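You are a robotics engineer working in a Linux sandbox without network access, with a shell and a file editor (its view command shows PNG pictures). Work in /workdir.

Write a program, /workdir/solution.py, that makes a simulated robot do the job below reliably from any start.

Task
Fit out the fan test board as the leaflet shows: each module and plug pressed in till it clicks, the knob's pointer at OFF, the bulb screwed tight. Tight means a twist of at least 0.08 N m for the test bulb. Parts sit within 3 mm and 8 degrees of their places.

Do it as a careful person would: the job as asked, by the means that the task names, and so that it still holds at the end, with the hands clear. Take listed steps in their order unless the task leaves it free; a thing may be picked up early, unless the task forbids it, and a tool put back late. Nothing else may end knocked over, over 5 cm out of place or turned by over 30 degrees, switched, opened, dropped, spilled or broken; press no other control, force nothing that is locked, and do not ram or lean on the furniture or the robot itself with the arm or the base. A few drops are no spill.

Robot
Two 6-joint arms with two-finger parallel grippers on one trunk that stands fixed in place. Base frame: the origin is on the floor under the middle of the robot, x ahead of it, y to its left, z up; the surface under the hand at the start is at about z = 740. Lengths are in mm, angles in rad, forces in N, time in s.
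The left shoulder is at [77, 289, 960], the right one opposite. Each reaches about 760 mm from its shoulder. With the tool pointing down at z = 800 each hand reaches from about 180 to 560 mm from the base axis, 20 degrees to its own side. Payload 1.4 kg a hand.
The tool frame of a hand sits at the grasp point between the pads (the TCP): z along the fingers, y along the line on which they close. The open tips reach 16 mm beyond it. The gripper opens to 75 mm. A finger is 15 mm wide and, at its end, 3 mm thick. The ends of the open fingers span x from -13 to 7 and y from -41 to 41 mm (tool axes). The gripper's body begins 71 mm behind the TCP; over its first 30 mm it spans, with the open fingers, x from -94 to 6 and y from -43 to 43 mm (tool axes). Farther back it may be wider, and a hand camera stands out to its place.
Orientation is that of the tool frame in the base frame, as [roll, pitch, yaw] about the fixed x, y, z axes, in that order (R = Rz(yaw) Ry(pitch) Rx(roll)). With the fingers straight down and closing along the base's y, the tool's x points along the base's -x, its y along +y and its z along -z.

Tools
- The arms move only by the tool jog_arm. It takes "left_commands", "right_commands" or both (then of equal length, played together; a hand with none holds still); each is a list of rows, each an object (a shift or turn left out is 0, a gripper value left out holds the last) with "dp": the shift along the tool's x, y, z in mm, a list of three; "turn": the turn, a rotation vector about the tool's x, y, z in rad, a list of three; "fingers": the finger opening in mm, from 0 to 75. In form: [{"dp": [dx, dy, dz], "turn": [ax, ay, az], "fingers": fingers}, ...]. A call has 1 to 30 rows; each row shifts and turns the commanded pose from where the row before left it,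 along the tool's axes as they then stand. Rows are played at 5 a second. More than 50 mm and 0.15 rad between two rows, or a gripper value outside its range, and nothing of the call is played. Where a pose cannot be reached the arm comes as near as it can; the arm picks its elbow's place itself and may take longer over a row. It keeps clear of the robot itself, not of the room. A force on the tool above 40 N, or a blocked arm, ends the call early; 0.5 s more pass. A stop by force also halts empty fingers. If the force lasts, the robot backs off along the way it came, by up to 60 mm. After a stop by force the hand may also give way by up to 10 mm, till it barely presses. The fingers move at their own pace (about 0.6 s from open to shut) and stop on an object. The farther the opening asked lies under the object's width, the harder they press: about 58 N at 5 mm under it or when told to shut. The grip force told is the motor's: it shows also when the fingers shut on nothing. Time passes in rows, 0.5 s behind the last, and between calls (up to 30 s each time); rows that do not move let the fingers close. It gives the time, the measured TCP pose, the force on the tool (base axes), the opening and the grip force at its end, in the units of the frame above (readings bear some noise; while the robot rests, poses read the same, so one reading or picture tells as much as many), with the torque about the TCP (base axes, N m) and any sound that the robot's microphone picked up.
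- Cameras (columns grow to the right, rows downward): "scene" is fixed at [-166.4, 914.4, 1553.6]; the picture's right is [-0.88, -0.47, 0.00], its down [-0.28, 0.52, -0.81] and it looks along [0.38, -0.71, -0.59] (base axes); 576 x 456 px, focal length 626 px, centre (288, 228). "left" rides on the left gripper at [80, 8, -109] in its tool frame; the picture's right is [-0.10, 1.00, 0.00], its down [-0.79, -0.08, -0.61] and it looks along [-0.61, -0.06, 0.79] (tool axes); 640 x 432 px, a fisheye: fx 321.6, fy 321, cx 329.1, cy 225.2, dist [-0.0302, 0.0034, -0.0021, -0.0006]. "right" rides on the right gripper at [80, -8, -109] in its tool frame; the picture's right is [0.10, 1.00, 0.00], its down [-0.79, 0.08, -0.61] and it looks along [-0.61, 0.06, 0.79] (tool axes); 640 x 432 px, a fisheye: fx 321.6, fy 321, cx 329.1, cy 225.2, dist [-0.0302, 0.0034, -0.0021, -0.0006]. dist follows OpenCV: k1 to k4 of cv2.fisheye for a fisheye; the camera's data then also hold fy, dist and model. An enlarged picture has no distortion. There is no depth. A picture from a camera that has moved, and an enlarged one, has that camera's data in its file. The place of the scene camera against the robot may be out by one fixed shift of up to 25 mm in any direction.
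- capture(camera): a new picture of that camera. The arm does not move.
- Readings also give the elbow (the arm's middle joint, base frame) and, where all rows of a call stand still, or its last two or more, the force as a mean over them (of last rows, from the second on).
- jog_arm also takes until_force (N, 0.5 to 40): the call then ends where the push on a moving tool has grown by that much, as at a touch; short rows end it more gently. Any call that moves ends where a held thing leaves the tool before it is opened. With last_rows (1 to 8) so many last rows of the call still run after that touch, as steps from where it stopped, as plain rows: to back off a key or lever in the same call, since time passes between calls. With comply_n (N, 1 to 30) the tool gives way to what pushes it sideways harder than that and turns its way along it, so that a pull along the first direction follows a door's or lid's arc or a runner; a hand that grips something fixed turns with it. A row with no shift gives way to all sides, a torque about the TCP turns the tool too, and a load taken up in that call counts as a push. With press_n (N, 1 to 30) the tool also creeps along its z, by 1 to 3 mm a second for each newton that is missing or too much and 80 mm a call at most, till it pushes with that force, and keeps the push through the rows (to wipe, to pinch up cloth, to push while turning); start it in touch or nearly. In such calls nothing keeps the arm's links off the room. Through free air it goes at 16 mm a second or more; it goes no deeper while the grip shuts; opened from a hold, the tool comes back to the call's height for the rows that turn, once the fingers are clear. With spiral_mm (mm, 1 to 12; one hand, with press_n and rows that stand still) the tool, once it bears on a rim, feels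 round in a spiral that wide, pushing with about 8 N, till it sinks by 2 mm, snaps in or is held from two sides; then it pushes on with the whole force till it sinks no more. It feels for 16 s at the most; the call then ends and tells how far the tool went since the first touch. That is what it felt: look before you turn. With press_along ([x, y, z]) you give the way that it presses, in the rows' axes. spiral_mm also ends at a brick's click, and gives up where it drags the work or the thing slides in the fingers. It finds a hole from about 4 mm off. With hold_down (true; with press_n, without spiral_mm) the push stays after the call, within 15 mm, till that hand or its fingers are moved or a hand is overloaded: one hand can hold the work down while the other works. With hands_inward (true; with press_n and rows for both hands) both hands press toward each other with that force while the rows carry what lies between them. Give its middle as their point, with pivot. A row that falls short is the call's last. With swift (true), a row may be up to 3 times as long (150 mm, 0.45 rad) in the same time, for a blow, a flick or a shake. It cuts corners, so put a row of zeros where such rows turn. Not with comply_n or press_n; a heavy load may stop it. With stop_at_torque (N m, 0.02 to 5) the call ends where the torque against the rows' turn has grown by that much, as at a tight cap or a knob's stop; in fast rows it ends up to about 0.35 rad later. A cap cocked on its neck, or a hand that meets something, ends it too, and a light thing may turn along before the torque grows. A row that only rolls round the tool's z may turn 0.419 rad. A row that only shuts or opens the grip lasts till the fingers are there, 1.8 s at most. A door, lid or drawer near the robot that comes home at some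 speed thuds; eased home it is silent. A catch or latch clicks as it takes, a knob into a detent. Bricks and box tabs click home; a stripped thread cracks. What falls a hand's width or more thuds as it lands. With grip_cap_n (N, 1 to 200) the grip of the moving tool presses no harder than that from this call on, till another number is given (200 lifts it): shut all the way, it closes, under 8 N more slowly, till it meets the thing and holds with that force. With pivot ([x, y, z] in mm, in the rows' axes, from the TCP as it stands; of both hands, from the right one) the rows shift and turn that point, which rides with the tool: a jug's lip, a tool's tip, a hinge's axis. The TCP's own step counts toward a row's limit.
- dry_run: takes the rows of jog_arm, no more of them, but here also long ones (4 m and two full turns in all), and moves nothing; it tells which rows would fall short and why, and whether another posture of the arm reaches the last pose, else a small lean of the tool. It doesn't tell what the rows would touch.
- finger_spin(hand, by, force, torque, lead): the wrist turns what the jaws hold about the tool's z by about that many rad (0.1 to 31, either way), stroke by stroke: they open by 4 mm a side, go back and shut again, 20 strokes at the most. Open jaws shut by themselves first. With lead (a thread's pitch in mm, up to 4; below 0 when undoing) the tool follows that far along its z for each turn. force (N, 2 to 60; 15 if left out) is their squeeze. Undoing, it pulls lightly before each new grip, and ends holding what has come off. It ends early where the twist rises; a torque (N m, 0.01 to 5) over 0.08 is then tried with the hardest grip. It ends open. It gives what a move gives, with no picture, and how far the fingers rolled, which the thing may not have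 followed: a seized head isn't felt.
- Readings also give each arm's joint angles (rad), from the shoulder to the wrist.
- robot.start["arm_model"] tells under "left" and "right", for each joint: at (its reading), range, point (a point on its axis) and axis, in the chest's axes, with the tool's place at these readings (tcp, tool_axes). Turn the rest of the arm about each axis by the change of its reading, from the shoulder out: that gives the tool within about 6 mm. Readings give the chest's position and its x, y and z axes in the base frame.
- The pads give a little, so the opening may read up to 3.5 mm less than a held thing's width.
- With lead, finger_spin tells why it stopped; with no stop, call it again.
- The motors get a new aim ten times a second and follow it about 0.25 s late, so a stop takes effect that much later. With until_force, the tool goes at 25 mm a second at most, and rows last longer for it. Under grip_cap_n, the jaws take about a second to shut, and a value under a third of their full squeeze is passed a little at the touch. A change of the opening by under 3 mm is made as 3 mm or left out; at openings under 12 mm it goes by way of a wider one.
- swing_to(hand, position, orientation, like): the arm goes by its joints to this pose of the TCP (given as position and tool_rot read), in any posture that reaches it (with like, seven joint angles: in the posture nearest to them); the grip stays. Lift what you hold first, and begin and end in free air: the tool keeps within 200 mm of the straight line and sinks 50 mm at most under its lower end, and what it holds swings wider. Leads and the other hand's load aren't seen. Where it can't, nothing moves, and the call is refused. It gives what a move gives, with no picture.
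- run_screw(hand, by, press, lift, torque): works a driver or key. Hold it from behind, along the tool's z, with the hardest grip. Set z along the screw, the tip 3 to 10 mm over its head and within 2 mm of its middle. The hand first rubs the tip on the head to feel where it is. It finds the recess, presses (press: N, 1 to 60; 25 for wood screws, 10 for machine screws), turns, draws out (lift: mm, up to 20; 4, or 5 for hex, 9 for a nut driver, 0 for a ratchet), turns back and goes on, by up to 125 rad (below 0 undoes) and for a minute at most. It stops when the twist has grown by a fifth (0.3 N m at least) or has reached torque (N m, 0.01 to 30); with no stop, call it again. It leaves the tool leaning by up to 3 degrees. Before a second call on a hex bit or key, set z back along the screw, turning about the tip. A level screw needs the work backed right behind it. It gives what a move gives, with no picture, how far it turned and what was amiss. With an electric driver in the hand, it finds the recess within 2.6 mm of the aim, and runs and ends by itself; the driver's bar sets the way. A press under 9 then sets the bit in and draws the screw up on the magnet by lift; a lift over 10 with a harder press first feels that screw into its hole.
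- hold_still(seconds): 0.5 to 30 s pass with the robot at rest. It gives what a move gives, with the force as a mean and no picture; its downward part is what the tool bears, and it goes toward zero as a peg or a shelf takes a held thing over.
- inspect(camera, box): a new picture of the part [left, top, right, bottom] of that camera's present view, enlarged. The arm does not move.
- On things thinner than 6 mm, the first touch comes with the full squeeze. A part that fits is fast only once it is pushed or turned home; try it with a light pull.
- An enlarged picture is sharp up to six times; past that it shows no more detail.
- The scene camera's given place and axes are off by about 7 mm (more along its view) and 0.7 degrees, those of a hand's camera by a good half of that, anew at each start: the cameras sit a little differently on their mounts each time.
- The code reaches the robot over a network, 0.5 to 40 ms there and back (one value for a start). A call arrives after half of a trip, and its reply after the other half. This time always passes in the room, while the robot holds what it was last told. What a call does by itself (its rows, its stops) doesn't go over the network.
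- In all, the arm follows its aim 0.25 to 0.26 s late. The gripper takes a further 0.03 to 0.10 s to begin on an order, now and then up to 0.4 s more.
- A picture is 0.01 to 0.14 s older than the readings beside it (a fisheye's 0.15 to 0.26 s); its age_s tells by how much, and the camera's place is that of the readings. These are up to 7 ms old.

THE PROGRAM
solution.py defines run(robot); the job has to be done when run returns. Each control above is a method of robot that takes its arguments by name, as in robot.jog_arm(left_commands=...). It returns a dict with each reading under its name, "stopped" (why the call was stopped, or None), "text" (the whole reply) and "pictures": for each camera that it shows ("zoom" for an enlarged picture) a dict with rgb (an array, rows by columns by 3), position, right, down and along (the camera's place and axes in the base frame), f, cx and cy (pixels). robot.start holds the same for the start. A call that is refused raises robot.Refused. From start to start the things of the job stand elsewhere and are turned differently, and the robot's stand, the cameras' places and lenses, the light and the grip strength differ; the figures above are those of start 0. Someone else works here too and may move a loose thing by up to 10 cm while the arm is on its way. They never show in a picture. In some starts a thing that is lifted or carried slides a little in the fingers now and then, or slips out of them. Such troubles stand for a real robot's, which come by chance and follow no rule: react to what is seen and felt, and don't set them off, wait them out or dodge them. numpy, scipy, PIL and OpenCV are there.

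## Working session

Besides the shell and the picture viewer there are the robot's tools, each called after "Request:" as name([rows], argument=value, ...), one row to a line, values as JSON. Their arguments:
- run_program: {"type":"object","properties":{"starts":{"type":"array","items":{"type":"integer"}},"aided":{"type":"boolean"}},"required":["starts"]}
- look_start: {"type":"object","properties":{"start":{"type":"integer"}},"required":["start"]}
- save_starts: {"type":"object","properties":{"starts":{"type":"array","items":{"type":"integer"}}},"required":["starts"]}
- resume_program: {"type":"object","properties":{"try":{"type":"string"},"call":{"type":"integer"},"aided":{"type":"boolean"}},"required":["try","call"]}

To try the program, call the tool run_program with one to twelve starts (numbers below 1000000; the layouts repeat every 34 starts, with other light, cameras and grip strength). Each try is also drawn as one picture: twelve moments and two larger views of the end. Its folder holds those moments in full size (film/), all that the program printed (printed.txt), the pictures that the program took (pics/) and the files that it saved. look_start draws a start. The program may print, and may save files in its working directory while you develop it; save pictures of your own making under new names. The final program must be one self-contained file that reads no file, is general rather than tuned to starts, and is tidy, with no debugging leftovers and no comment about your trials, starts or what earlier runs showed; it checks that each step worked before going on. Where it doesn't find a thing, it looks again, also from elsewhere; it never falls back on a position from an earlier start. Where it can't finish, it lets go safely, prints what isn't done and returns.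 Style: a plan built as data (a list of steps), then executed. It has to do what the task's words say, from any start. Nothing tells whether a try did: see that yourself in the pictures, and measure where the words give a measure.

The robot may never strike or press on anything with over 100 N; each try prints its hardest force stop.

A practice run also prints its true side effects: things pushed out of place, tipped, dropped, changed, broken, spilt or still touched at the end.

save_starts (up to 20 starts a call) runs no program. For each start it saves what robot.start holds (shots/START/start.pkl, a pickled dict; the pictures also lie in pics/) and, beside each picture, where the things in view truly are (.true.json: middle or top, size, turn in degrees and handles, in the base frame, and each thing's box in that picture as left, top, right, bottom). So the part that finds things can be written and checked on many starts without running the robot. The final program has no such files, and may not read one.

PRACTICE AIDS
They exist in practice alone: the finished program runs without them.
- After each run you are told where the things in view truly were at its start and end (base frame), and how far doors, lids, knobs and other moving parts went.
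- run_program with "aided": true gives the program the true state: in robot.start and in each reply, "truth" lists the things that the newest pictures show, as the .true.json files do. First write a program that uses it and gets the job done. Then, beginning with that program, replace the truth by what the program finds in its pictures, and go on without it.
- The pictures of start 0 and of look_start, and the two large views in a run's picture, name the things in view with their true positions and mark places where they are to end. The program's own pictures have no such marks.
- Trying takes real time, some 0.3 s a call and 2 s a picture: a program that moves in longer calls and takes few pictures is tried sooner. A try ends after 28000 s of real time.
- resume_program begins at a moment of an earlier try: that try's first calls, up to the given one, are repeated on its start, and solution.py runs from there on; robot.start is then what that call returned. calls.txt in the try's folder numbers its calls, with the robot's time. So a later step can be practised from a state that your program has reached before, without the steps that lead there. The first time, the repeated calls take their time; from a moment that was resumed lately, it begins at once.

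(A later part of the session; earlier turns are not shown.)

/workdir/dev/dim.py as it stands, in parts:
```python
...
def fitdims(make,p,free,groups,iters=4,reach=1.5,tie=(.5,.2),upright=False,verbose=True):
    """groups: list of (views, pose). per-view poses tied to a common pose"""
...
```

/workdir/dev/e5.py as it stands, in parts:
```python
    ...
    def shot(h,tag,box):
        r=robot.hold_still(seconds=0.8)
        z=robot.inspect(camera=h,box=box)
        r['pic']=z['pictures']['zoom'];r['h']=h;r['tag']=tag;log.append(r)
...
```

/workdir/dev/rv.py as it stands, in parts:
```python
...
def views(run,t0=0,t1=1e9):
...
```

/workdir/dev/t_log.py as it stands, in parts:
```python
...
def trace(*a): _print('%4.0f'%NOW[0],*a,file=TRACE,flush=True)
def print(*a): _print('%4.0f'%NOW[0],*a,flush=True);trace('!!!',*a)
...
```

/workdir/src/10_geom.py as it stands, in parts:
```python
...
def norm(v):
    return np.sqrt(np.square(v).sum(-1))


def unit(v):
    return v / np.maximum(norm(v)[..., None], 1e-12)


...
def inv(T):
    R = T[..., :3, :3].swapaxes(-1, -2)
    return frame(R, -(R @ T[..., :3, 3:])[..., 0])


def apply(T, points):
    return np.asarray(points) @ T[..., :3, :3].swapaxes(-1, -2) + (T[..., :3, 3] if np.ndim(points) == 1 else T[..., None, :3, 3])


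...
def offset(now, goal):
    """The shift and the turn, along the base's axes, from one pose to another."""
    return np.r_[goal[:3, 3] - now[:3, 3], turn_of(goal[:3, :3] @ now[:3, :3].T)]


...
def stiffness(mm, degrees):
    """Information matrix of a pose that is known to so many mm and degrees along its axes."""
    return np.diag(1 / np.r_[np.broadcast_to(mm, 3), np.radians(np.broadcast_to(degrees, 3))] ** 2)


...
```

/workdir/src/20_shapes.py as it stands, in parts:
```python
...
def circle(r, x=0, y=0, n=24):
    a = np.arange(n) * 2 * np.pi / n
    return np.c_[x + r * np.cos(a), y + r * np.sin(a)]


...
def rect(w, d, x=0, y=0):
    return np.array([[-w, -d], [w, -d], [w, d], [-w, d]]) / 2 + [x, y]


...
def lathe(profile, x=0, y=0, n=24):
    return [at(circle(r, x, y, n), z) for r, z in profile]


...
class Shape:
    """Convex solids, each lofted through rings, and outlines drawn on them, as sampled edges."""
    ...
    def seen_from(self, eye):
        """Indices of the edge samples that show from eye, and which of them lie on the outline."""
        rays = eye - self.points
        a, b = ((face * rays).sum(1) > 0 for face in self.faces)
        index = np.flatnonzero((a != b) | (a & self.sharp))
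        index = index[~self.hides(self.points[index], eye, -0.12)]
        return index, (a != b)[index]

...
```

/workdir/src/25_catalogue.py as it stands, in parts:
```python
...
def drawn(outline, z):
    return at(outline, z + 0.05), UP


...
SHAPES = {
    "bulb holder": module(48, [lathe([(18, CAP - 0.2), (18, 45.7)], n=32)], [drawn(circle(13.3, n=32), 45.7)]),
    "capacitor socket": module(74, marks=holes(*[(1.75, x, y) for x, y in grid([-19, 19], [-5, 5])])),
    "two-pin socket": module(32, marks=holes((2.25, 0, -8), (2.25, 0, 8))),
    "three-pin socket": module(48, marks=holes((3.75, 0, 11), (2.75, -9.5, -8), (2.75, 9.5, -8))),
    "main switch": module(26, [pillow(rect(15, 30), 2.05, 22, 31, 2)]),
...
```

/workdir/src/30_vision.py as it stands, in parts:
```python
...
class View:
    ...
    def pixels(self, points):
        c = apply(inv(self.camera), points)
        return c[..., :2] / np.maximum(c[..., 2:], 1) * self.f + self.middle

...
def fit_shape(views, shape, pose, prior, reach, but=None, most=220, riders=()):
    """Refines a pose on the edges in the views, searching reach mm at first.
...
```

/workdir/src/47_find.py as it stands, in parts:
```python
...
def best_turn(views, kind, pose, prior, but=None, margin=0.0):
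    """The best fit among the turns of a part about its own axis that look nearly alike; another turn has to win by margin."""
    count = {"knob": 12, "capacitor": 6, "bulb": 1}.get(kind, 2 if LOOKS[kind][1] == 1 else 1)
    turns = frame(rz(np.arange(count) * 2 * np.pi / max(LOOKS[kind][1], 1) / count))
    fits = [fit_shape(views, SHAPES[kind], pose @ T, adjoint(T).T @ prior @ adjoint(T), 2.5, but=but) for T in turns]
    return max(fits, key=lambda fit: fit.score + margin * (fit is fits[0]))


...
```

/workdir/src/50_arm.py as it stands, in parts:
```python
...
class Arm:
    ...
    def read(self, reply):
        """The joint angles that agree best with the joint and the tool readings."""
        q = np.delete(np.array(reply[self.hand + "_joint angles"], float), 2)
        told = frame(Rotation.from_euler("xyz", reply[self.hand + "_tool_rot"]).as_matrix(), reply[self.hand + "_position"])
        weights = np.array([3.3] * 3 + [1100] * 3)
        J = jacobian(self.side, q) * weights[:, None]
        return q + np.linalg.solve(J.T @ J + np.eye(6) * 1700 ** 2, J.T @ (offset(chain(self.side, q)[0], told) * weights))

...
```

View /workdir/tmp/m.png

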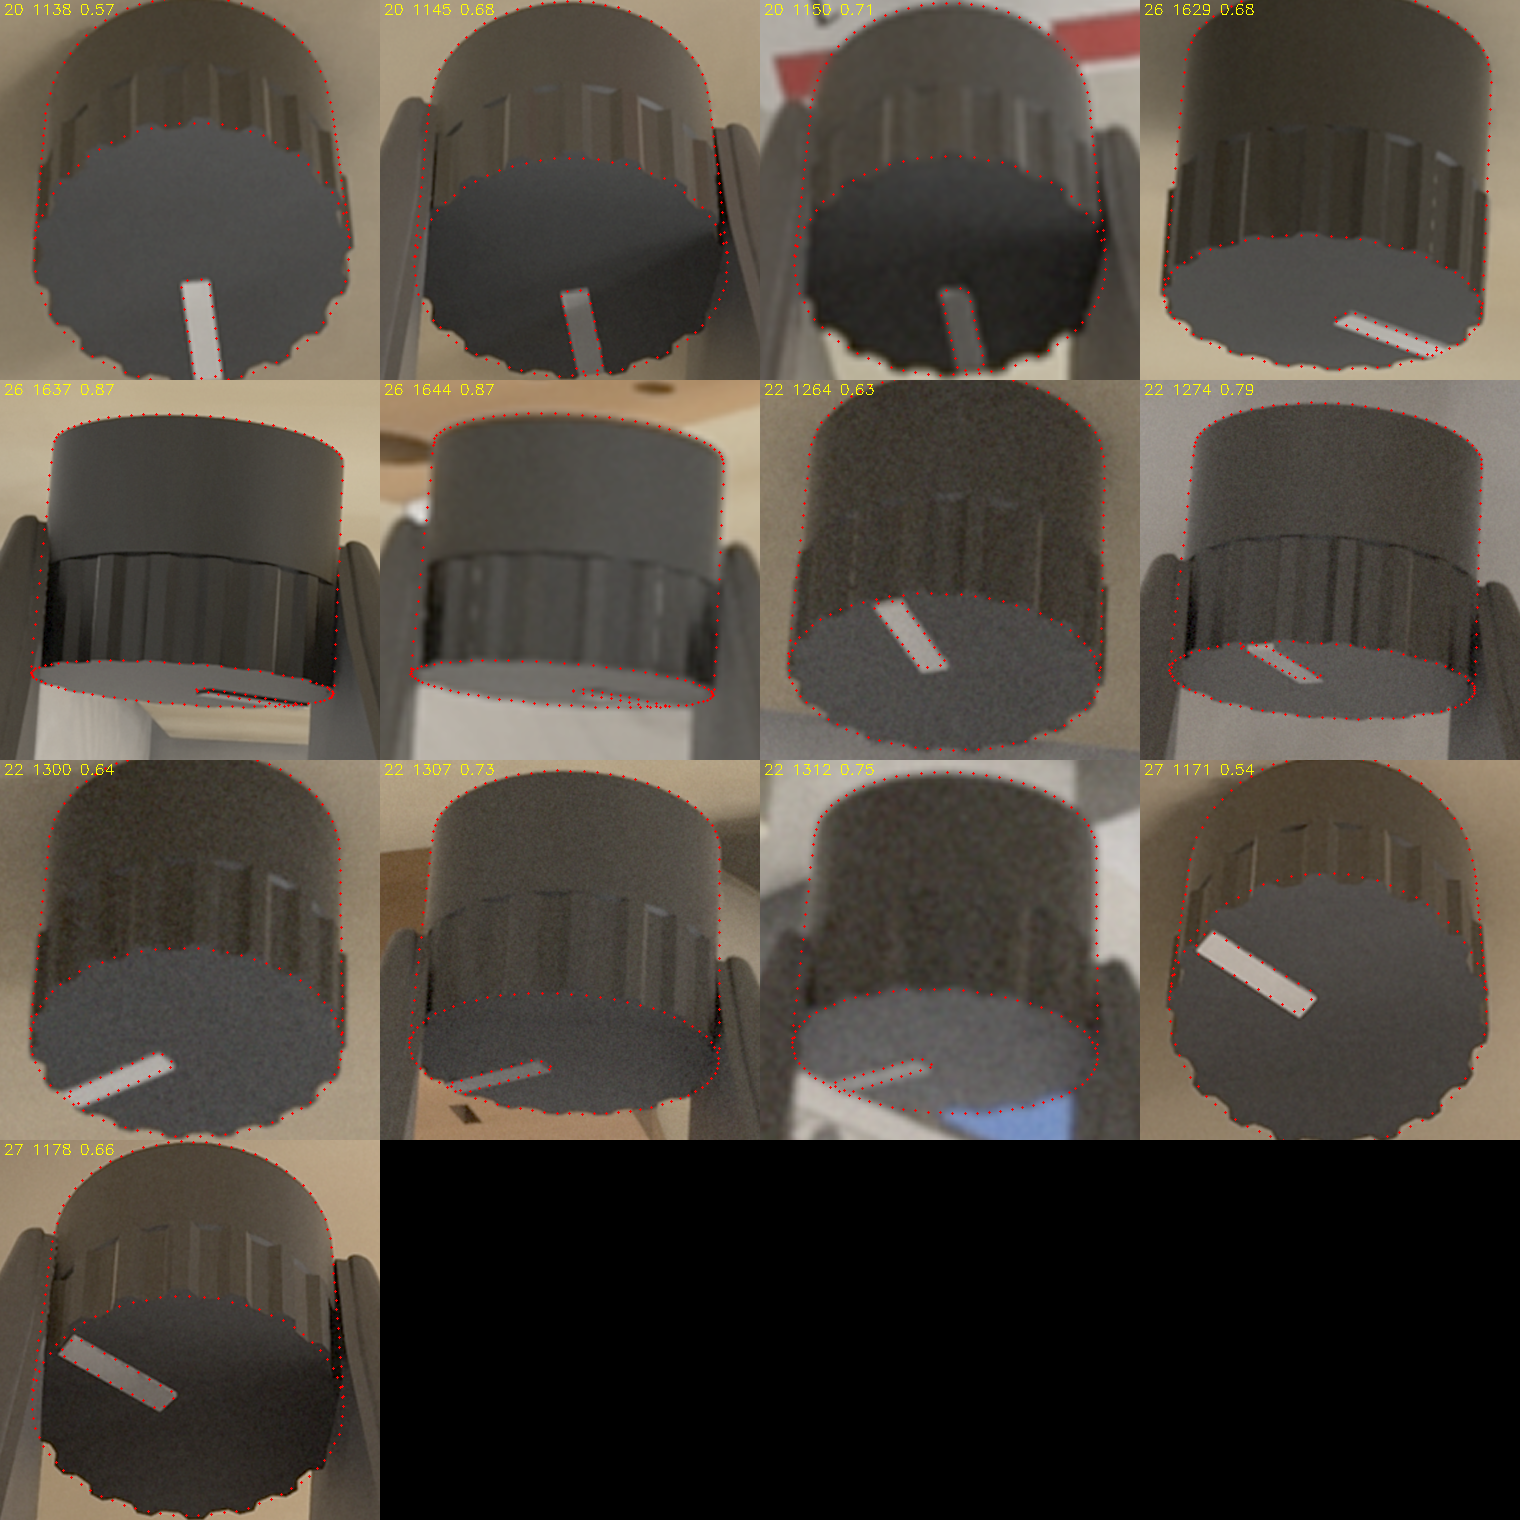

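```bash
cd /workdir && ls runs/035_start20 | head; cat dev/dim.py | head -50; ls shots
```

```text
calls.txt
film
film.png
found.pkl
log.pkl
pics
printed.txt
solution.py
trace.txt
from dev.lib import *
src=open('/workdir/src/20_shapes.py').read().replace("count = np.ceil(length / spacing + 0.013).astype(int)","count = np.ceil(length / spacing + 0.013).astype(int) if FIX[0] is None else FIX[0]; self.count=count")
FIX=[None];exec(src)
def fitdims(make,p,free,groups,iters=4,reach=1.5,tie=(.5,.2),upright=False,verbose=True):
    """groups: list of (views, pose). per-view poses tied to a common pose"""
    p=dict(p);poses=[[T.copy() for v in V] for V,T in groups];common=[T.copy() for V,T in groups]
    for it in range(iters):
        span=max(reach*.6**it,.35)
        FIX[0]=None;S=make(**p);FIX[0]=S.count;D=[(make(**{**p,k:p[k]+.01}).points-S.points)/.01 for k in free];FIX[0]=None
        nv=sum(len(V) for V,_ in groups);n=len(free)+6*nv+6*len(groups);rows=[];o=len(free);Pm=np.zeros((n,n));Pb=np.zeros(n)
        Pm[:o,:o]=np.eye(o)/1.5**2
        for g,(V,_) in enumerate(groups):
            oc=len(free)+6*nv+6*g;Pm[oc:oc+6,oc:oc+6]+=stiffness(20,[.05,.05,20] if upright else 20)
            for k,v in enumerate(V):
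                T=poses[g][k];idx,_=v.edges(S,T,900)
                W=stiffness(*tie);e=twist_of(inv(common[g])@T);G=np.zeros((6,n));G[:,o:o+6]=np.eye(6);G[:,oc:oc+6]=-np.eye(6);Pm+=G.T@W@G;Pb-=G.T@W@e
                if len(idx)>8:
                    uv,nr,J=v.lines(S,T,idx);sc=v.f/np.linalg.norm(T[:3,3]-v.camera[:3,3]);px=max(span*sc,2.2)
                    A=np.zeros((len(idx),n));A[:,o:o+6]=J
                    for j,d in enumerate(D): A[:,j]=(J[:,:3]*d[idx]).sum(1)
                    rows.append((A,*v.crossings(uv,nr,px*1.3),px/2))
                o+=6
        x=np.zeros(n)
        for _ in range(8):
            H=Pm.copy();b=Pb.copy();hits=[]
            for A,off,st,sg in rows:
                w=st*np.exp(-.5*((off-(A@x)[:,None])/sg)**2);t=w.sum(1);goal=(w*off).sum(1)/(t+1e-9);wt=t/(t+.2)/(4*sg**2)
                H+=A.T@(A*wt[:,None]);b+=A.T@(goal*wt);hits.append(w.max(1).mean())
            x=np.linalg.solve(H,b)
        for j,k in enumerate(free): p[k]+=x[j]
        o=len(free)
        for g,(V,_) in enumerate(groups):
            oc=len(free)+6*nv+6*g;common[g]=common[g]@twist(x[oc:oc+6])
            for k in range(len(V)): poses[g][k]=poses[g][k]@twist(x[o:o+6]);o+=6
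    sd=np.sqrt(np.diag(np.linalg.inv(H)))
    if verbose: print(' '.join('%s=%.2f(%.2f)'%(k,p[k],sd[j]) for j,k in enumerate(free)),np.array(hits),show6(common[0]))
    return p,make(**p),poses
def coarse(S,V,T0,yaws=(0,),d=6):
    best=None
    for a in yaws:
        for s in grid([-d,0,d],[-d,0,d]):
            T=shift(*s)@T0@frame(rz(np.radians(a)));f=fit_shape(V,S,T,stiffness([6,6,1.5],[1,1,10]),5,most=120)
            if best is None or f.score>best.score: best=f
    return best.pose
0
1
10
11
12
13
14
15
16
17
18
19
2
3
4
5
6
7
8
9
```

```bash
cd /workdir && cat > dev/k2.py <<'EOF'
"""knob dims"""
from dev.dim import *
import dev.rv as rv
groups=[]
for k in range(20,30):
    run='035_start%d'%k
    tr=open('runs/%s/trace.txt'%run).read().split('\n')
    t0=[float(l.split()[0]) for l in tr if '===== knob' in l][0];t1=[float(l.split()[0]) for l in tr if '===== capacitor' in l and 'socket' not in l][0]
    L,V=rv.views(run,t0,t1)
    n=0
    for v in V[:4]:
        j=[i for i,(kd,p) in enumerate(v.shot['parts']) if kd=='knob'][0]
        pose=v.shot['parts'][j][1];sh=rv.SHAPES['knob']
        f=rv.best_turn([v],'knob',rv.fit_shape([v],sh,pose,stiffness(4,5),6).pose,stiffness(3,(3,3,12)))
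        if f.score>.5 and n<2: groups.append(([v],f.pose));n+=1
def make(r0,r1,zs,h,hp,w,y0,y1):
    return Shape([lathe([(r0,0),(r0,zs+.2)]),lathe([(r1,zs),(r1,h)])],[drawn(rect(w,y1-y0,0,(y0+y1)/2),hp)],1.2)
p=dict(r0=12,r1=12.4,zs=10,h=19.2,hp=19.4,w=2.2,y0=1.9,y1=11.7)
p,S,poses=fitdims(make,p,['r1','zs','h','hp','w','y0','y1'],groups,reach=.9)
p,S,poses=fitdims(make,p,['r1','zs','h','hp','w','y0','y1'],groups,reach=.5)
ims=[]
for (V,_),P in zip(groups,poses):
    v=V[0];T=P[0];sh=S
    c=v.pixels(apply(T,sh.centre));r=1.05*sh.radius*v.f/norm(apply(T,sh.centre)-v.eye)
    M=np.array([[190/r,0,190-c[0]*190/r],[0,190/r,190-c[1]*190/r]]);im=cv2.warpAffine((255*(v.rgb[...,::-1]/255.)**.6).astype(np.uint8),M,(380,380),flags=cv2.INTER_CUBIC)
    idx,_=sh.seen_from(apply(inv(T),v.eye));uv=v.pixels(apply(T,sh.points[idx]))@M[:,:2].T+M[:,2]
    for u in uv: cv2.circle(im,(int(u[0]),int(u[1])),1,(0,0,255),-1)
    ims.append(im)
ims=ims[4:20];ims+=[ims[0]*0]*(-len(ims)%4);cv2.imwrite('tmp/m.png',np.vstack([np.hstack(ims[i:i+4]) for i in range(0,len(ims),4)]))
EOF
python3 -m dev.k2
```

```text
r1=12.56(0.04) zs=10.90(0.07) h=19.24(0.09) hp=19.43(0.10) w=2.32(0.05) y0=1.89(0.09) y1=11.93(0.10) [0.58 0.6  0.53 0.58 0.61 0.73 0.52 0.55 0.56 0.58 0.59 0.6  0.65 0.85 0.51 0.55 0.57 0.6  0.56 0.58] [ 393.6  -105.53  737.87   -1.4     1.94 -112.52]
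r1=12.52(0.04) zs=10.92(0.07) h=19.24(0.09) hp=19.47(0.10) w=2.29(0.05) y0=1.86(0.08) y1=11.79(0.10) [0.57 0.6  0.52 0.58 0.61 0.74 0.53 0.57 0.57 0.58 0.6  0.58 0.65 0.85 0.53 0.54 0.57 0.59 0.56 0.54] [ 393.45 -105.45  738.23   -1.26    1.69 -112.49]
```

View /workdir/tmp/m.png

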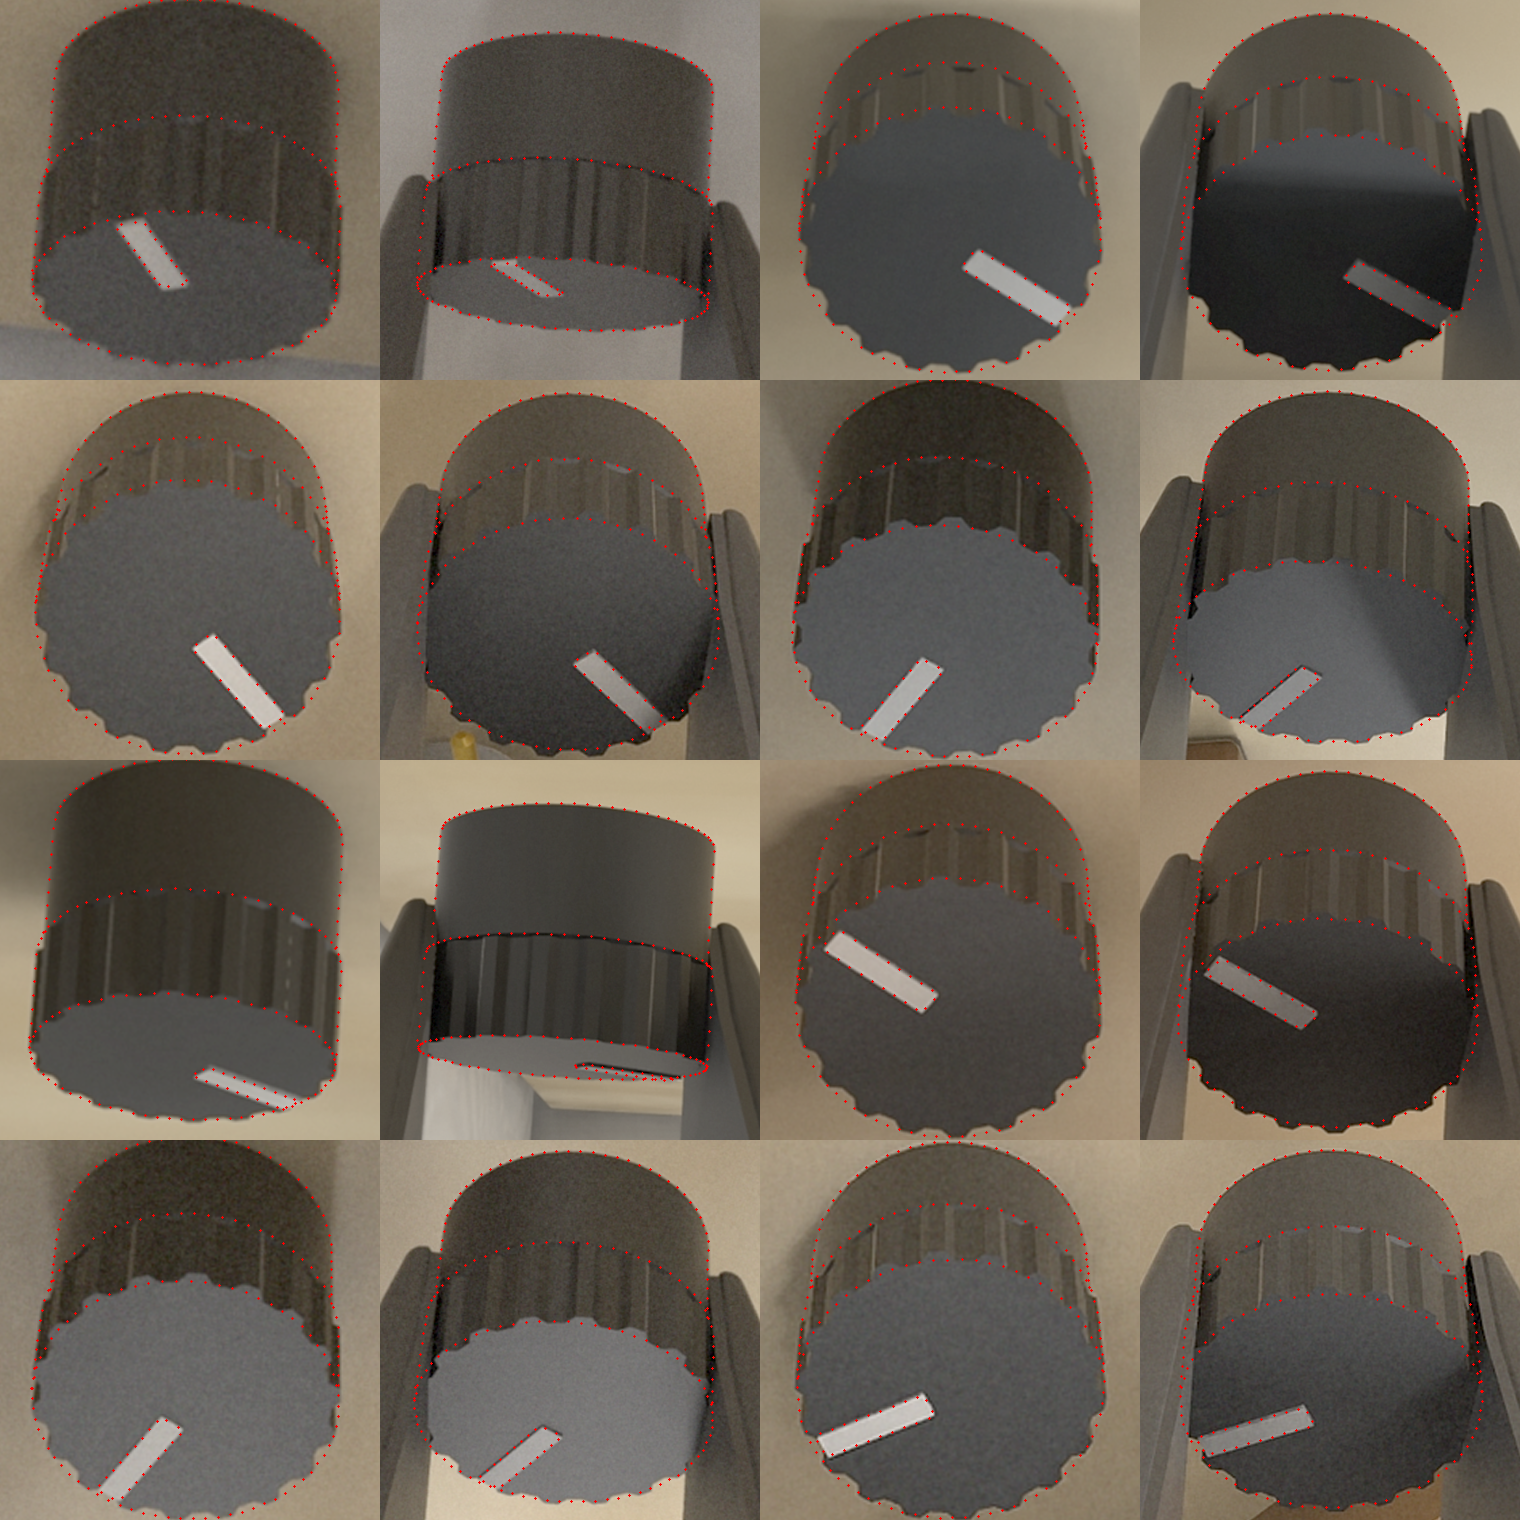

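```bash
cd /workdir && cat > dev/k3.py <<'EOF'
"""knob turn replay"""
from dev.rv import *
M={'old':SHAPES['knob']}
for hp in (19.4,19.6,19.8):
    M['a%.1f'%hp]=Shape([lathe([(12,0),(12.35,19.2)])],[drawn(rect(2.3,9.9,0,6.85),hp)],1.2)
for hp in (19.4,19.6):
    M['b%.1f'%hp]=Shape([lathe([(12,0),(12,11.1)]),lathe([(12.45,10.9),(12.45,19.2)])],[drawn(rect(2.3,9.9,0,6.85),hp)],1.2)
print(list(M))
for k in range(20,30):
    run='035_start%d'%k
    tr=open('runs/%s/trace.txt'%run).read().split('\n')
    t0=[float(l.split()[0]) for l in tr if '===== knob' in l][0];t1=[float(l.split()[0]) for l in tr if '===== capacitor' in l and 'socket' not in l][0]
    L,V=views(run,t0,t1);S=L['shots']
    for v in V:
        n=next(i for i,s in enumerate(S) if s is v.shot)
        j=[i for i,(kd,p) in enumerate(v.shot['parts']) if kd=='knob'][0]
        pose=v.shot['parts'][j][1];held=v.shot['part'] is not None
        out=[]
        for name,sh in M.items():
            f=fit_shape([v],sh,pose,stiffness(3,(1.5,1.5,10)),5 if not held else 3.5)
            f=fit_shape([v],sh,f.pose,stiffness(3,(1.5,1.5,10)),2)
            out.append('%5.1f(%.2f)'%(np.degrees(offset(pose,f.pose)[5]),f.score))
        el=np.degrees(np.arcsin(unit(v.eye-apply(f.pose,[0,0,19.2]))@f.pose[:3,2]))
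        print(k,int(v.shot['time']),'H' if held else ' ','el %2.0f'%el,' '.join(out))
EOF
python3 -m dev.k3
```

```text
['old', 'a19.4', 'a19.6', 'a19.8', 'b19.4', 'b19.6']
20 1138   el 54  -1.3(0.57)  -1.4(0.58)  -1.6(0.58)  -1.5(0.58)  -1.8(0.59)  -1.7(0.59)
20 1145 H el 44  -0.6(0.66)  -0.7(0.67)  -0.7(0.66)  -0.4(0.64)  -0.3(0.64)  -0.2(0.63)
20 1150 H el 44   0.5(0.71)   0.7(0.72)   0.8(0.71)   1.0(0.71)   0.6(0.62)   0.8(0.62)
20 1153 H el 44   0.0(0.74)   0.2(0.74)   0.5(0.74)   0.7(0.74)   0.3(0.67)   0.4(0.66)
20 1159 H el 44  -0.4(0.74)  -0.2(0.74)   0.0(0.74)   0.3(0.74)  -0.3(0.65)  -0.1(0.65)
20 1160 H el 44   0.2(0.74)   0.5(0.74)   0.4(0.74)   0.6(0.74)   0.7(0.65)   0.5(0.65)
20 1162 H el 44   0.2(0.73)   0.3(0.74)   0.6(0.74)   0.8(0.74)   0.3(0.66)   0.7(0.66)
21 1114   el 63  -0.0(0.60)   0.3(0.60)   0.6(0.61)   1.0(0.61)   0.9(0.56)   1.0(0.56)
21 1121 H el 52  -0.0(0.63)  -0.1(0.63)   0.9(0.65)   1.2(0.64)   1.2(0.61)   1.3(0.62)
21 1126 H el 52   0.3(0.67)   0.9(0.68)   1.7(0.68)   2.3(0.67)   1.1(0.61)   1.8(0.61)
21 1130 H el 53  -0.4(0.67)   0.7(0.67)   1.2(0.68)   1.6(0.68)   0.3(0.61)   1.1(0.61)
22 1264   el 29  -0.8(0.63)  -1.4(0.63)  -1.9(0.63)  -3.0(0.61)  -0.6(0.62)  -1.5(0.64)
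22 1274 H el 14   2.9(0.79)   0.4(0.80)  -1.4(0.85)  -3.8(0.80)   0.3(0.78)  -1.6(0.80)
22 1285 H el 14  -0.6(0.80)  -2.9(0.83)  -4.5(0.84)  -6.5(0.81)  -3.0(0.80)  -5.0(0.82)
22 1300   el 36  -0.5(0.64)  -1.9(0.64)  -3.3(0.65)  -4.5(0.63)  -1.8(0.64)  -3.1(0.66)
22 1307 H el 23   0.4(0.73)  -0.7(0.74)  -3.3(0.74)  -5.4(0.72)  -0.8(0.71)  -3.4(0.71)
22 1312 H el 24   0.6(0.75)  -1.9(0.76)  -4.1(0.75)  -6.4(0.74)  -1.9(0.67)  -4.4(0.67)
22 1317 H el 24   0.8(0.73)  -1.3(0.74)  -4.0(0.74)  -7.1(0.75)  -1.1(0.66)  -4.2(0.66)
23 1253   el 60  -1.0(0.56)  -0.6(0.57)  -0.0(0.58)   0.6(0.58)   0.4(0.57)   0.5(0.57)
23 1265 H el 51   0.1(0.61)   0.9(0.60)   1.5(0.62)   1.8(0.62)   0.9(0.61)   1.4(0.60)
23 1270 H el 52  -1.6(0.67)  -0.6(0.67)   0.3(0.66)   1.2(0.66)  -0.6(0.58)   0.2(0.59)
23 1276 H el 52  -1.6(0.71)  -0.3(0.71)   0.7(0.70)   1.6(0.70)  -0.6(0.63)   0.4(0.63)
24 1084   el 63  -2.1(0.65)  -1.8(0.65)  -1.4(0.65)  -1.0(0.65)  -1.3(0.59)  -1.0(0.59)
24 1091 H el 51  -0.4(0.62)  -0.1(0.63)  -0.1(0.65)   0.6(0.65)   0.7(0.61)   1.2(0.63)
24 1096 H el 52   0.6(0.70)   1.5(0.69)   2.0(0.70)   2.4(0.70)   1.6(0.62)   2.3(0.62)
24 1099 H el 52   0.4(0.70)   1.0(0.69)   1.6(0.69)   2.2(0.70)   1.4(0.63)   1.6(0.62)
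25 1225   el 48   2.4(0.59)   2.1(0.61)   1.8(0.62)   1.0(0.61)   1.8(0.62)   1.4(0.62)
25 1232 H el 37   0.3(0.68)  -0.1(0.70)  -2.6(0.69)  -3.3(0.66)  -1.4(0.65)  -2.1(0.66)
25 1237 H el 37  -0.2(0.72)  -1.2(0.72)  -1.6(0.72)  -2.7(0.70)  -0.6(0.67)  -1.5(0.67)
25 1242 H el 38   0.9(0.73)   0.2(0.73)  -0.9(0.75)  -1.8(0.75)   0.4(0.68)  -0.4(0.69)
26 1629   el 23  -4.7(0.68)  -2.5(0.69)  -0.4(0.70)   1.9(0.67)  -2.4(0.69)  -0.4(0.70)
26 1637 H el  8  -2.3(0.87)   0.8(0.89)   6.6(0.88)  11.3(0.89)   0.2(0.88)   4.8(0.88)
26 1644 H el  8  -7.5(0.86)  -3.2(0.88)   2.0(0.88)   6.4(0.86)  -3.7(0.82)   0.5(0.82)
26 1647 H el  8  -7.2(0.83)  -3.7(0.84)   0.9(0.85)   5.8(0.84)  -3.8(0.79)  -0.1(0.79)
27 1171   el 55   1.2(0.54)   0.6(0.56)  -0.3(0.57)  -0.8(0.57)  -2.1(0.56)  -2.2(0.55)
27 1178 H el 45  -2.6(0.65)  -3.0(0.66)  -2.9(0.64)  -4.0(0.62)  -3.4(0.61)  -4.1(0.59)
27 1186 H el 45   1.4(0.73)   0.5(0.73)  -0.5(0.73)  -1.5(0.73)   0.4(0.66)  -0.7(0.66)
27 1192 H el 45   0.7(0.73)  -0.1(0.73)  -1.0(0.72)  -2.0(0.72)  -0.2(0.66)  -1.5(0.65)
28 1192   el 50   1.4(0.60)   1.0(0.61)   0.6(0.62)   0.3(0.61)   0.3(0.60)  -0.1(0.59)
28 1199 H el 38  -0.9(0.67)  -1.0(0.70)  -2.8(0.70)  -3.5(0.67)  -0.6(0.65)  -0.8(0.66)
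28 1205 H el 37   1.1(0.73)   0.5(0.73)  -0.7(0.75)  -1.5(0.74)   0.6(0.65)  -0.3(0.65)
28 1208 H el 38   0.8(0.70)  -0.1(0.71)  -0.5(0.72)  -1.7(0.72)   0.1(0.64)  -0.7(0.65)
29 1153   el 56   3.2(0.57)   2.6(0.58)   1.7(0.59)   0.7(0.58)   0.8(0.58)  -0.2(0.58)
29 1161 H el 46  -2.3(0.65)  -3.2(0.65)  -3.8(0.64)  -4.3(0.62)  -3.1(0.62)  -3.8(0.61)
29 1168 H el 46   2.5(0.70)   1.3(0.69)   0.0(0.71)  -1.4(0.70)   2.1(0.65)   0.5(0.64)
29 1174 H el 46   1.6(0.72)   0.1(0.73)  -1.1(0.72)  -2.0(0.72)   0.4(0.67)  -1.1(0.67)
```

```bash
cd /workdir && cat src/65_plan.py; for k in 24 25 26; do echo "--- $k"; awk '/===== bulb$/,/===== fuse carrier/' runs/035_start$k/trace.txt | grep -v "reg \|at grip" | cut -c1-120 | tail -32; done
```

```text
# ---------------------------------------------------------------- choosing grips

Seat = namedtuple("Seat", "pose depth")
REGRIP, HAND_OVER = 3.0, 3.5


def slant_costs(tools):
    return 0.9 * np.arccos(np.clip(-tools[..., 2, 2], -1, 1)) ** 2 + 4 * tools[..., 2, 1] ** 2


def grip_costs(things, arm, tools, widths, depth=0, slack=0.0):
    """How awkward it is for the arm to come straight down to each of the tool poses: on the table, or so deep into a seat."""
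    costs = np.full(tools.shape[:-2], np.inf)
    index = np.nonzero(((tools[..., 2, 2] < -0.31) & (abs(tools[..., 2, 1]) < 0.36) | (slack > 0)) & np.isfinite(widths))
    q, above = arm.model.joints(np.array([tools[index], shift(z=depth + 22 if depth else 45) @ tools[index]]))
    left = spare(q, above)
    good = left.min(1) > 0.04 - 0.012 * slack
    index, q, left = tuple(k[good] for k in index), q[good], left[good]
    for chunk in np.array_split(np.arange(len(q)), 1 + len(q) // 1500):
        where = tuple(k[chunk] for k in index)
        gaps = np.minimum(np.broadcast_to(widths, costs.shape)[where] + (4 if depth else 8), 78)
        centres, radii = arm_balls(arm.model, q[chunk], gaps)
        fingers = clearance(centres[:, radii == 0], 0, things, 8)
        sideways = clearance(centres[:, radii == 0] + 5 * UP, 0, things, 8)
        body = clearance(centres[:, radii > 0], radii[radii > 0], things, 20)
        cost = (slant_costs(tools[where]) + 0.6 * np.exp(-left[chunk] / 0.15).sum(1) + 1.5 * np.exp(-sideways / 2.5)
                + 1.2 * np.exp(-body / 7) + 1.1 * stretch(q[chunk]))
        costs[where] = np.where((fingers + slack > 1.5) & (body + slack > 3), cost, np.inf)
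    return costs


def twins(part, seat):
    """The part's poses in its seat that look alike."""
    return seat.pose @ frame(rz(np.linspace(0, 2 * np.pi, LOOKS[part.kind][1] or 24, endpoint=False)))


def nearest_twin(part, seat):
    return max(twins(part, seat), key=lambda goal: goal[:3, 0] @ part.pose[:3, 0])


def in_seat(part, seat):
    off = offset(nearest_twin(part, seat), part.pose)
    return norm(off[:2]) < 5 and off[2] < seat.depth - 2 and norm(off[3:]) < 0.3


def seatings(cell, arm, seat):
    """The held part's poses in its seat, and what each costs in the grip that it is in."""
    goals = twins(arm.part, seat)
    return goals, grip_costs(cell.around(arm.part), arm, goals @ inv(arm.held), arm.gap, seat.depth, 2.5)


def free_spots(cell, part):
    """A few places on the table, spread out, with room for a part and the fingers."""
    places = apply(cell.board, at(grid(np.arange(-300, 301, 15), np.arange(-225, 60, 15)), TABLE - PLATE + 16))
    room = clearance(places[:, None], part.shape.radius, [t for t in cell.around(part) if t.kind != "table"], 45)
    merit = np.where(room > 6, room - 0.25 * np.maximum(abs(places[:, 0] - 390) - 50, 0) - 0.06 * abs(places[:, 1]), -np.inf)
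    chosen = []
    while len(chosen) < 5 and np.isfinite(merit.max()):
        chosen.append(places[merit.argmax()] * [1, 1, 0] + TABLE * UP)
        merit[norm(places[:, :2] - chosen[-1][:2]) < 70] = -np.inf
    return np.array(chosen)


def meeting(cell, giver, grip):
    """A pose in the air at which the other hand can take the held part with that grip, or None."""
    poses = frame(Rotation.from_quat(cell.rng.normal(size=(12000, 4))).as_matrix(), cell.rng.uniform([290, -80, 865], [420, 80, 950], (12000, 3)))
    costs, joints = 0.004 * poses[:, 2, 3], []
    for arm, tool in ((giver, inv(giver.held)), (grip.arm, grip.tool)):
        joints.append(arm.model.joints(np.array([poses @ tool, poses @ tool @ shift(z=-45)])))
        costs = costs + np.exp(-spare(*joints[-1]) / 0.25).sum(1) + 0.3 * (poses @ tool)[:, 2, 2]
    for k in np.argsort(costs)[:min(60, np.isfinite(costs).sum())]:
        (mine, radii), (theirs, _) = (arm_balls(arm.model, q[:, k], np.full(2, 60)) for arm, q in zip((giver, grip.arm), joints))
        links = len(LINK_RADII)
        if (clearance(np.r_[mine, theirs], radii, cell.around(giver.part)).min() > 22
                and min(apart(a, radii, b[0, -links:], radii[-links:]).min() for a, b in ((mine, theirs), (theirs, mine))) > 25):
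            return poses[k]
    return None


class Prospects:
    """What it costs to get a part into its seat from each way of holding it: at once, by the other hand, or by way of the table."""

    def __init__(self, cell, part, seat):
        self.cell, self.part, self.seat, self.things = cell, part, seat, cell.around(part)
        self.tools, self.widths, self.costs, bearings = grasps(part.kind)
        self.seated = np.array([grip_costs(self.things, arm, seat.pose @ self.tools, self.widths, seat.depth) for arm in cell.arms])
        order = LOOKS[part.kind][1] or bearings
        self.ends = np.tile(self.seated.reshape(2, order, -1).min(1), order)

    def grip(self, totals):
        a, g = np.unravel_index(totals.argmin(), totals.shape)
        return Grip(totals[a, g], self.cell.arms[a], self.tools[g], self.widths[g], UP, self.part.pose @ self.tools[g])

    def screwing_grip(self):
        """The grip on the seated part from which a hand can best turn it clockwise."""
        costs = (self.seated + 3 * self.costs).reshape(2, 24, -1)
        strokes = [np.max([np.roll(costs, k, 1) for k in range(rows)], 0) + 0.6 * (6 - rows) for rows in (3, 4, 5, 6)]
        return self.grip(np.min(strokes, 0).reshape(2, -1))

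    def takers(self, giver):
        """The grips in which the other hand would best seat the part."""
        taker = self.cell.other(giver)
        costs = np.where(self.widths < WIDE, self.ends[self.cell.arms.index(taker)] + self.costs, np.inf)
        best = np.argsort(costs)[:min(40, np.isfinite(costs).sum())]
        return [Grip(costs[g] + HAND_OVER, taker, self.tools[g], self.widths[g], None, None) for g in best]

    def handing(self, giver, tools, widths):
        """What a hand-over costs from each of the giver's grips (columns) to each of the taker's, as far as that is worth knowing."""
        takers = self.takers(giver)
        costs = np.full((len(takers) + 1, len(tools)), np.inf)
        for row, grip in zip(costs, takers):
            open_ = np.isfinite(widths) & ((costs.min(0) > grip.cost + 0.3) | (len(tools) == 1))
            room = hands_apart(tools[open_], widths[open_], grip.tool, grip.width)
            row[open_] = np.where(room > 4, grip.cost + 2 * np.exp((4 - room) / 3), np.inf)
        return costs

    def onward(self, wanted):
        """What it costs to seat the part without setting it down, from the wanted grips."""
        costs = self.ends.copy()
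        for row, arm, these in zip(costs, self.cell.arms, wanted & (self.ends > HAND_OVER + 1)):
            row[these] = np.minimum(row[these], self.handing(arm, self.tools[these], self.widths[these]).min(0))
        return costs

    def on_table(self, places, costs):
        """Adds what it costs to hold the part at each of the places, which lie alike, for the most promising grips."""
        totals = np.full((len(places),) + costs.shape, np.inf, np.float32)
        for a, arm in enumerate(self.cell.arms):
            promise = costs[a] + slant_costs(places[0] @ self.tools) + 0 * self.widths.clip(0, 99)
            best = np.argsort(promise)[:min(40, np.isfinite(promise).sum())]
            totals[:, a, best] = costs[a, best] + grip_costs(self.things, arm, places[:, None] @ self.tools[best], self.widths[best])
        return totals

    @cached_property
    def stands(self):
        return np.array([frame(rz(np.arange(12) * np.pi / 6), spot) for spot in free_spots(self.cell, self.part)]).reshape(-1, 4, 4)

    @cached_property
    def places(self):
        """For each way in which the part may be set down: poses on the table, and what it costs to go on from them."""
        places, stands = [], self.stands
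        for rest in steady(self.part) if len(stands) else ():
            tools = rest @ self.tools
            level = (slant_costs(tools) < 1.1) & (abs(tools[:, 2, 1]) < 0.15) & np.isfinite(self.widths)
            costs = np.where(level, self.onward(level & (rest[2, 2] < 0.9)) + self.costs, np.inf)
            places.append((stands @ rest, REGRIP + np.minimum(self.on_table(stands @ rest, costs).min((1, 2)), 13 - 3 * rest[2, 2])))
        return places

    def best_grip(self, seating, ready=None):
        """The best grip on the part where it lies, by preference like one that is made ready. Without seating, it is only to be moved."""
        tools, totals = self.part.pose @ self.tools, np.full(self.ends.shape, np.inf)
        picks = np.array([self.costs + grip_costs(self.things, arm, tools, self.widths) + 2 * likeness(self.cell.shunned, arm, tools)
                          - likeness([ready] * bool(ready), arm, tools) for arm in self.cell.arms])
        if seating:
            totals = picks + self.ends
        if totals.min() > REGRIP + 1.2 and picks.min() < 6:
            if seating:
                totals = picks + self.onward(picks < picks.min() + 3)
            if totals.min() > HAND_OVER + 3.5 or self.part.pose[2, 2] > 0.9:
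                for poses, left in self.places:
                    totals = np.minimum(totals, (self.on_table(poses, picks) + left[:, None, None]).min(0))
        if np.isfinite(totals.min()):
            return self.grip(totals)._replace(cost=picks.flat[totals.argmin()])
        return fetch_grip(self.cell, self.part, self.things, ready)

    def best_place(self, arm):
        """The cost and the pose of the best place to set the held part down; as a last resort, leaning as it does now."""
        options, R, shape = [(np.inf, None)], self.part.pose[:3, :3], self.part.shape
        leaning = frame(R, -np.r_[R[:2] @ shape.centre, (shape.corners @ R[2]).min()])
        for poses, left in self.places + [(self.stands @ leaning, 11)] * bool(self.places):
            costs = left + grip_costs(self.things, arm, poses @ inv(arm.held), arm.gap, 0, 2.5)
            options.append((costs.min(), poses[costs.argmin()]))
        return min(options, key=lambda option: option[0])

    def best_meeting(self, arm):
        """The cost, the taker's grip and the pose of the best hand-over of the held part."""
        takers, costs = self.takers(arm), self.handing(arm, inv(arm.held)[None], np.array([arm.gap + 1.5]))[:, 0]
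        for k in np.argsort(costs)[:min(6, np.isfinite(costs).sum())]:
            pose = meeting(self.cell, arm, takers[k])
            if pose is not None:
                return costs[k], takers[k], pose
        return np.inf, None, None


--- 24
 747 in seat 0.81 shown 0.81 [-0.1  0.   5.7  0.   0.4  0. ]
 760 stroke 80 [-0.  -0.4 -0.7  0.3 -0.   0.2] 0
 766 in seat 0.79 shown 0.80 [-0.2 -0.   4.8 -0.1  0.6  0. ]
 782 stroke 80 [-0.9  0.8 -0.1  0.4  0.3 -0. ] 0
 788 in seat 0.78 shown 0.81 [ 0.   0.   4.3 -0.1 -0.2 -0. ]
 806 stroke 80 [-1.6 -0.3 -0.1  0.2  0.4 -0.1] 0
 811 in seat 0.80 shown 0.81 [-0.1  0.   3.3  0.   0.4  0. ]
 827 stroke 80 [ 0.1 -0.1 -0.4  0.   0.2  0.1] 0
 833 in seat 0.78 shown 0.81 [-0.1  0.1  2.4  0.   0.4  0. ]
 845 stroke 20 [-0.5 -0.1 -0.1  0.2  0.3  0.2] 0
 848 stroke 40 [-0.3  0.3 -0.6  0.3  0.4 -0.2] 0
 852 stroke 60 [-0.3  0.4 -0.4  0.2  0.3 -0.2] 0
 854 stroke 80 [ 0.   0.8 -0.8  0.2  0.4 -0.2] 0
 860 in seat 0.78 shown 0.81 [-0.1  0.1  1.6  0.1  0.5  0. ]
 868 stroke 20 [-0.3 -0.2 -0.   0.1  0.2 -0.1] 0
 871 stroke 40 [-0.5 -0.2 -0.5  0.1  0.3 -0. ] 0
 874 stroke 60 [-0.7  0.  -0.2  0.1  0.2  0.2] 0
 877 stroke 80 [-0.5  0.1 -0.3  0.2  0.3 -0.1] 0
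 882 in seat 0.81 shown 0.80 [-0.   0.   1.  -0.  -0.1 -0. ]
 890 stroke 20 [ 0.1  0.9 -0.3  0.2  0.2 -0.1] 0
 893 stroke 40 [-0.1  0.4 -0.4  0.1  0.   0.2] 0
 896 stroke 60 [ 0.2  0.6 -0.3  0.   0.  -0.2] 0
 899 stroke 80 [ 0.4  0.4 -1.   0.5  0.3  0.2] 0
 905 in seat 0.79 shown 0.81 [-0.   0.   0.2 -0.1 -0.   0. ]
 913 HEARD pop
 913 stroke 20 [ 2.1 -0.2 -0.5 -0.4 -0.   1.8] -1
 917 in seat 0.78 shown 0.81 [-0.1  0.  -0.1 -0.   0.3  0. ]
 929 stroke 20 [ 1.  -0.8 -0.3 -0.5 -0.1  0.9] 0
 932 in seat 0.79 shown 0.81 [-0.1  0.1 -0.2  0.   0.5  0. ]
 940 stroke 20 [ 2.1 -0.9  0.1 -0.4 -0.1  1. ] 0
 944 in seat 0.79 shown 0.81 [-0.   0.  -0.  -0.1 -0.1  0. ]
 954 ===== fuse carrier
--- 25
 864 in seat 0.83 shown 0.80 [-0.3 -0.1  3.7 -0.5  1.3 -0. ]
 880 stroke 80 [-0.5 -0.8 -0.6 -0.2  0.1 -0.3] 0
 886 in seat 0.84 shown 0.80 [-0.3 -0.1  2.8 -0.7  1.5 -0. ]
 906 stroke 80 [-0.3 -0.8 -0.2 -0.1 -0.   0.1] 0
 912 in seat 0.84 shown 0.80 [-0.4 -0.2  1.8 -0.9  1.9  0. ]
 927 stroke 20 [ 0.2  0.3 -0.2  0.   0.1 -0.1] 0
 930 stroke 40 [-0.1 -0.5 -0.1  0.1 -0.   0. ] 0
 933 stroke 60 [ 0.  -0.7  0.3 -0.1 -0.1 -0. ] 0
 936 stroke 80 [ 0.2 -0.3 -0.2 -0.1 -0.   0.2] 0
 942 in seat 0.83 shown 0.81 [-0.4 -0.1  1.2 -0.5  1.5  0. ]
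 959 stroke 20 [-0.4 -0.2 -0.8  0.   0.3  0. ] 0
 962 stroke 40 [-0.5 -0.6 -0.7  0.1  0.2  0. ] 0
 965 stroke 60 [-0.7 -0.5 -0.8  0.1  0.5 -0.1] 0
 968 stroke 80 [-0.5 -0.8 -0.9 -0.1  0.2 -0. ] 0
 974 in seat 0.83 shown 0.80 [-0.4 -0.1  0.3 -0.7  1.6  0. ]
 991 stroke 20 [-0.2 -0.6 -0.9  0.   0.2 -0.1] 0
 994 stroke 40 [-0.2 -0.2 -1.   0.1  0.3 -0. ] 0
 997 stroke 60 [-0.2 -0.4 -1.1 -0.1  0.  -0.3] 0
1000 stroke 80 [-0.5 -0.5 -1.3  0.1  0.2  0.1] 0
1006 in seat 0.82 shown 0.79 [-0.4 -0.1 -0.6 -0.7  1.9  0. ]
1024 stroke 20 [ 0.5 -0.5  0.2 -0.2 -0.2  0.7] 0
1027 in seat 0.82 shown 0.74 [-0.3 -0.2 -0.8 -0.7  1.7  0. ]
1035 !!! bulb: the fingers can't get round the bulb
1039 in seat 0.64 shown 0.82 [-0.2 -0.1 -0.1 -0.1  0.6  0. ]
1050 stroke 20 [ 2.7  1.3 -0.1 -0.3 -0.5  0.9] 0
1053 in seat 0.82 shown 0.74 [-0.3 -0.2 -0.6 -0.6  1.5  0. ]
1065 HEARD pop
1065 stroke 20 [ 3.5  0.9 -0.9 -0.4 -0.5  1.5] -1
1069 in seat 0.82 shown 0.74 [-0.3 -0.1 -0.7 -0.6  1.5  0. ]
1086 stroke 20 [ 2.9  1.4  0.  -0.3 -0.6  1.3] 0
1089 in seat 0.83 shown 0.81 [-0.4 -0.1 -0.7 -0.7  1.6  0. ]
1098 ===== fuse carrier
--- 26
1338 stroke 80 [ 0.2  1.8 -0.5  0.3  0.4 -0. ] 0
1343 in seat 0.70 shown 0.72 [-0.1  0.1  5.   0.1  0.4 -0. ]
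1358 stroke 80 [ 1.   1.9 -0.5  0.1 -0.   0.1] 0
1364 in seat 0.73 shown 0.71 [-0.1 -0.1  4.2 -0.   0.7 -0. ]
1378 stroke 80 [ 1.1  1.2 -0.3 -0.   0.   0.3] 0
1383 in seat 0.77 shown 0.70 [-0.1 -0.   3.5 -0.   0.9  0. ]
1399 stroke 80 [-0.2  1.   0.1  0.2  0.1  0.2] 0
1405 in seat 0.77 shown 0.69 [-0.1 -0.   2.7  0.   0.8 -0. ]
1420 stroke 80 [0.3 1.5 0.  0.1 0.1 0.2] 0
1426 in seat 0.75 shown 0.69 [-0.1  0.   1.9  0.1  0.7 -0. ]
1435 stroke 20 [ 0.1 -0.1  0.2  0.1 -0.1  0.2] 0
1438 stroke 40 [-0.1  0.2 -0.2  0.1  0.3  0.1] 0
1441 stroke 60 [-0.1  0.3 -0.3  0.1  0.3  0. ] 0
1444 stroke 80 [ 0.1  0.4  0.2 -0.2  0.  -0. ] 0
1449 in seat 0.75 shown 0.70 [-0.1  0.   1.1  0.   0.4 -0. ]
1460 stroke 20 [ 0.5  0.6 -0.2 -0.1  0.1 -0. ] 0
1463 stroke 40 [ 0.2  0.5 -0.8  0.   0.3 -0. ] 0
1466 stroke 60 [ 0.5  0.2 -0.4 -0.1 -0.1  0.1] 0
1468 stroke 80 [ 0.8  0.7 -0.6  0.1  0.   0.3] 0
1474 in seat 0.76 shown 0.69 [-0.1  0.   0.4  0.1  0.6 -0.1]
1484 stroke 20 [ 0.1  1.   0.  -0.   0.1  0. ] 0
1487 stroke 40 [-0.2  0.2 -0.4  0.   0.3  0.3] 0
1490 stroke 60 [ 0.1  1.  -0.2  0.   0.2  0.3] 0
1493 HEARD pop
1493 stroke 80 [-0.2  2.1 -0.5  0.2  1.   1.4] -1
1499 in seat 0.78 shown 0.69 [-0.1  0.  -0.3  0.   0.6  0. ]
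1507 stroke 20 [ 2.2 -0.4 -0.3 -0.6 -0.4  0.7] 0
1510 in seat 0.79 shown 0.69 [-0.1 -0.  -0.4  0.   0.6  0. ]
1519 HEARD pop
1519 stroke 20 [ 2.6  0.1 -0.5 -0.8 -0.4  1.7] -1
1523 in seat 0.80 shown 0.69 [-0.1 -0.  -0.4 -0.   0.6  0. ]
1531 ===== fuse carrier
```

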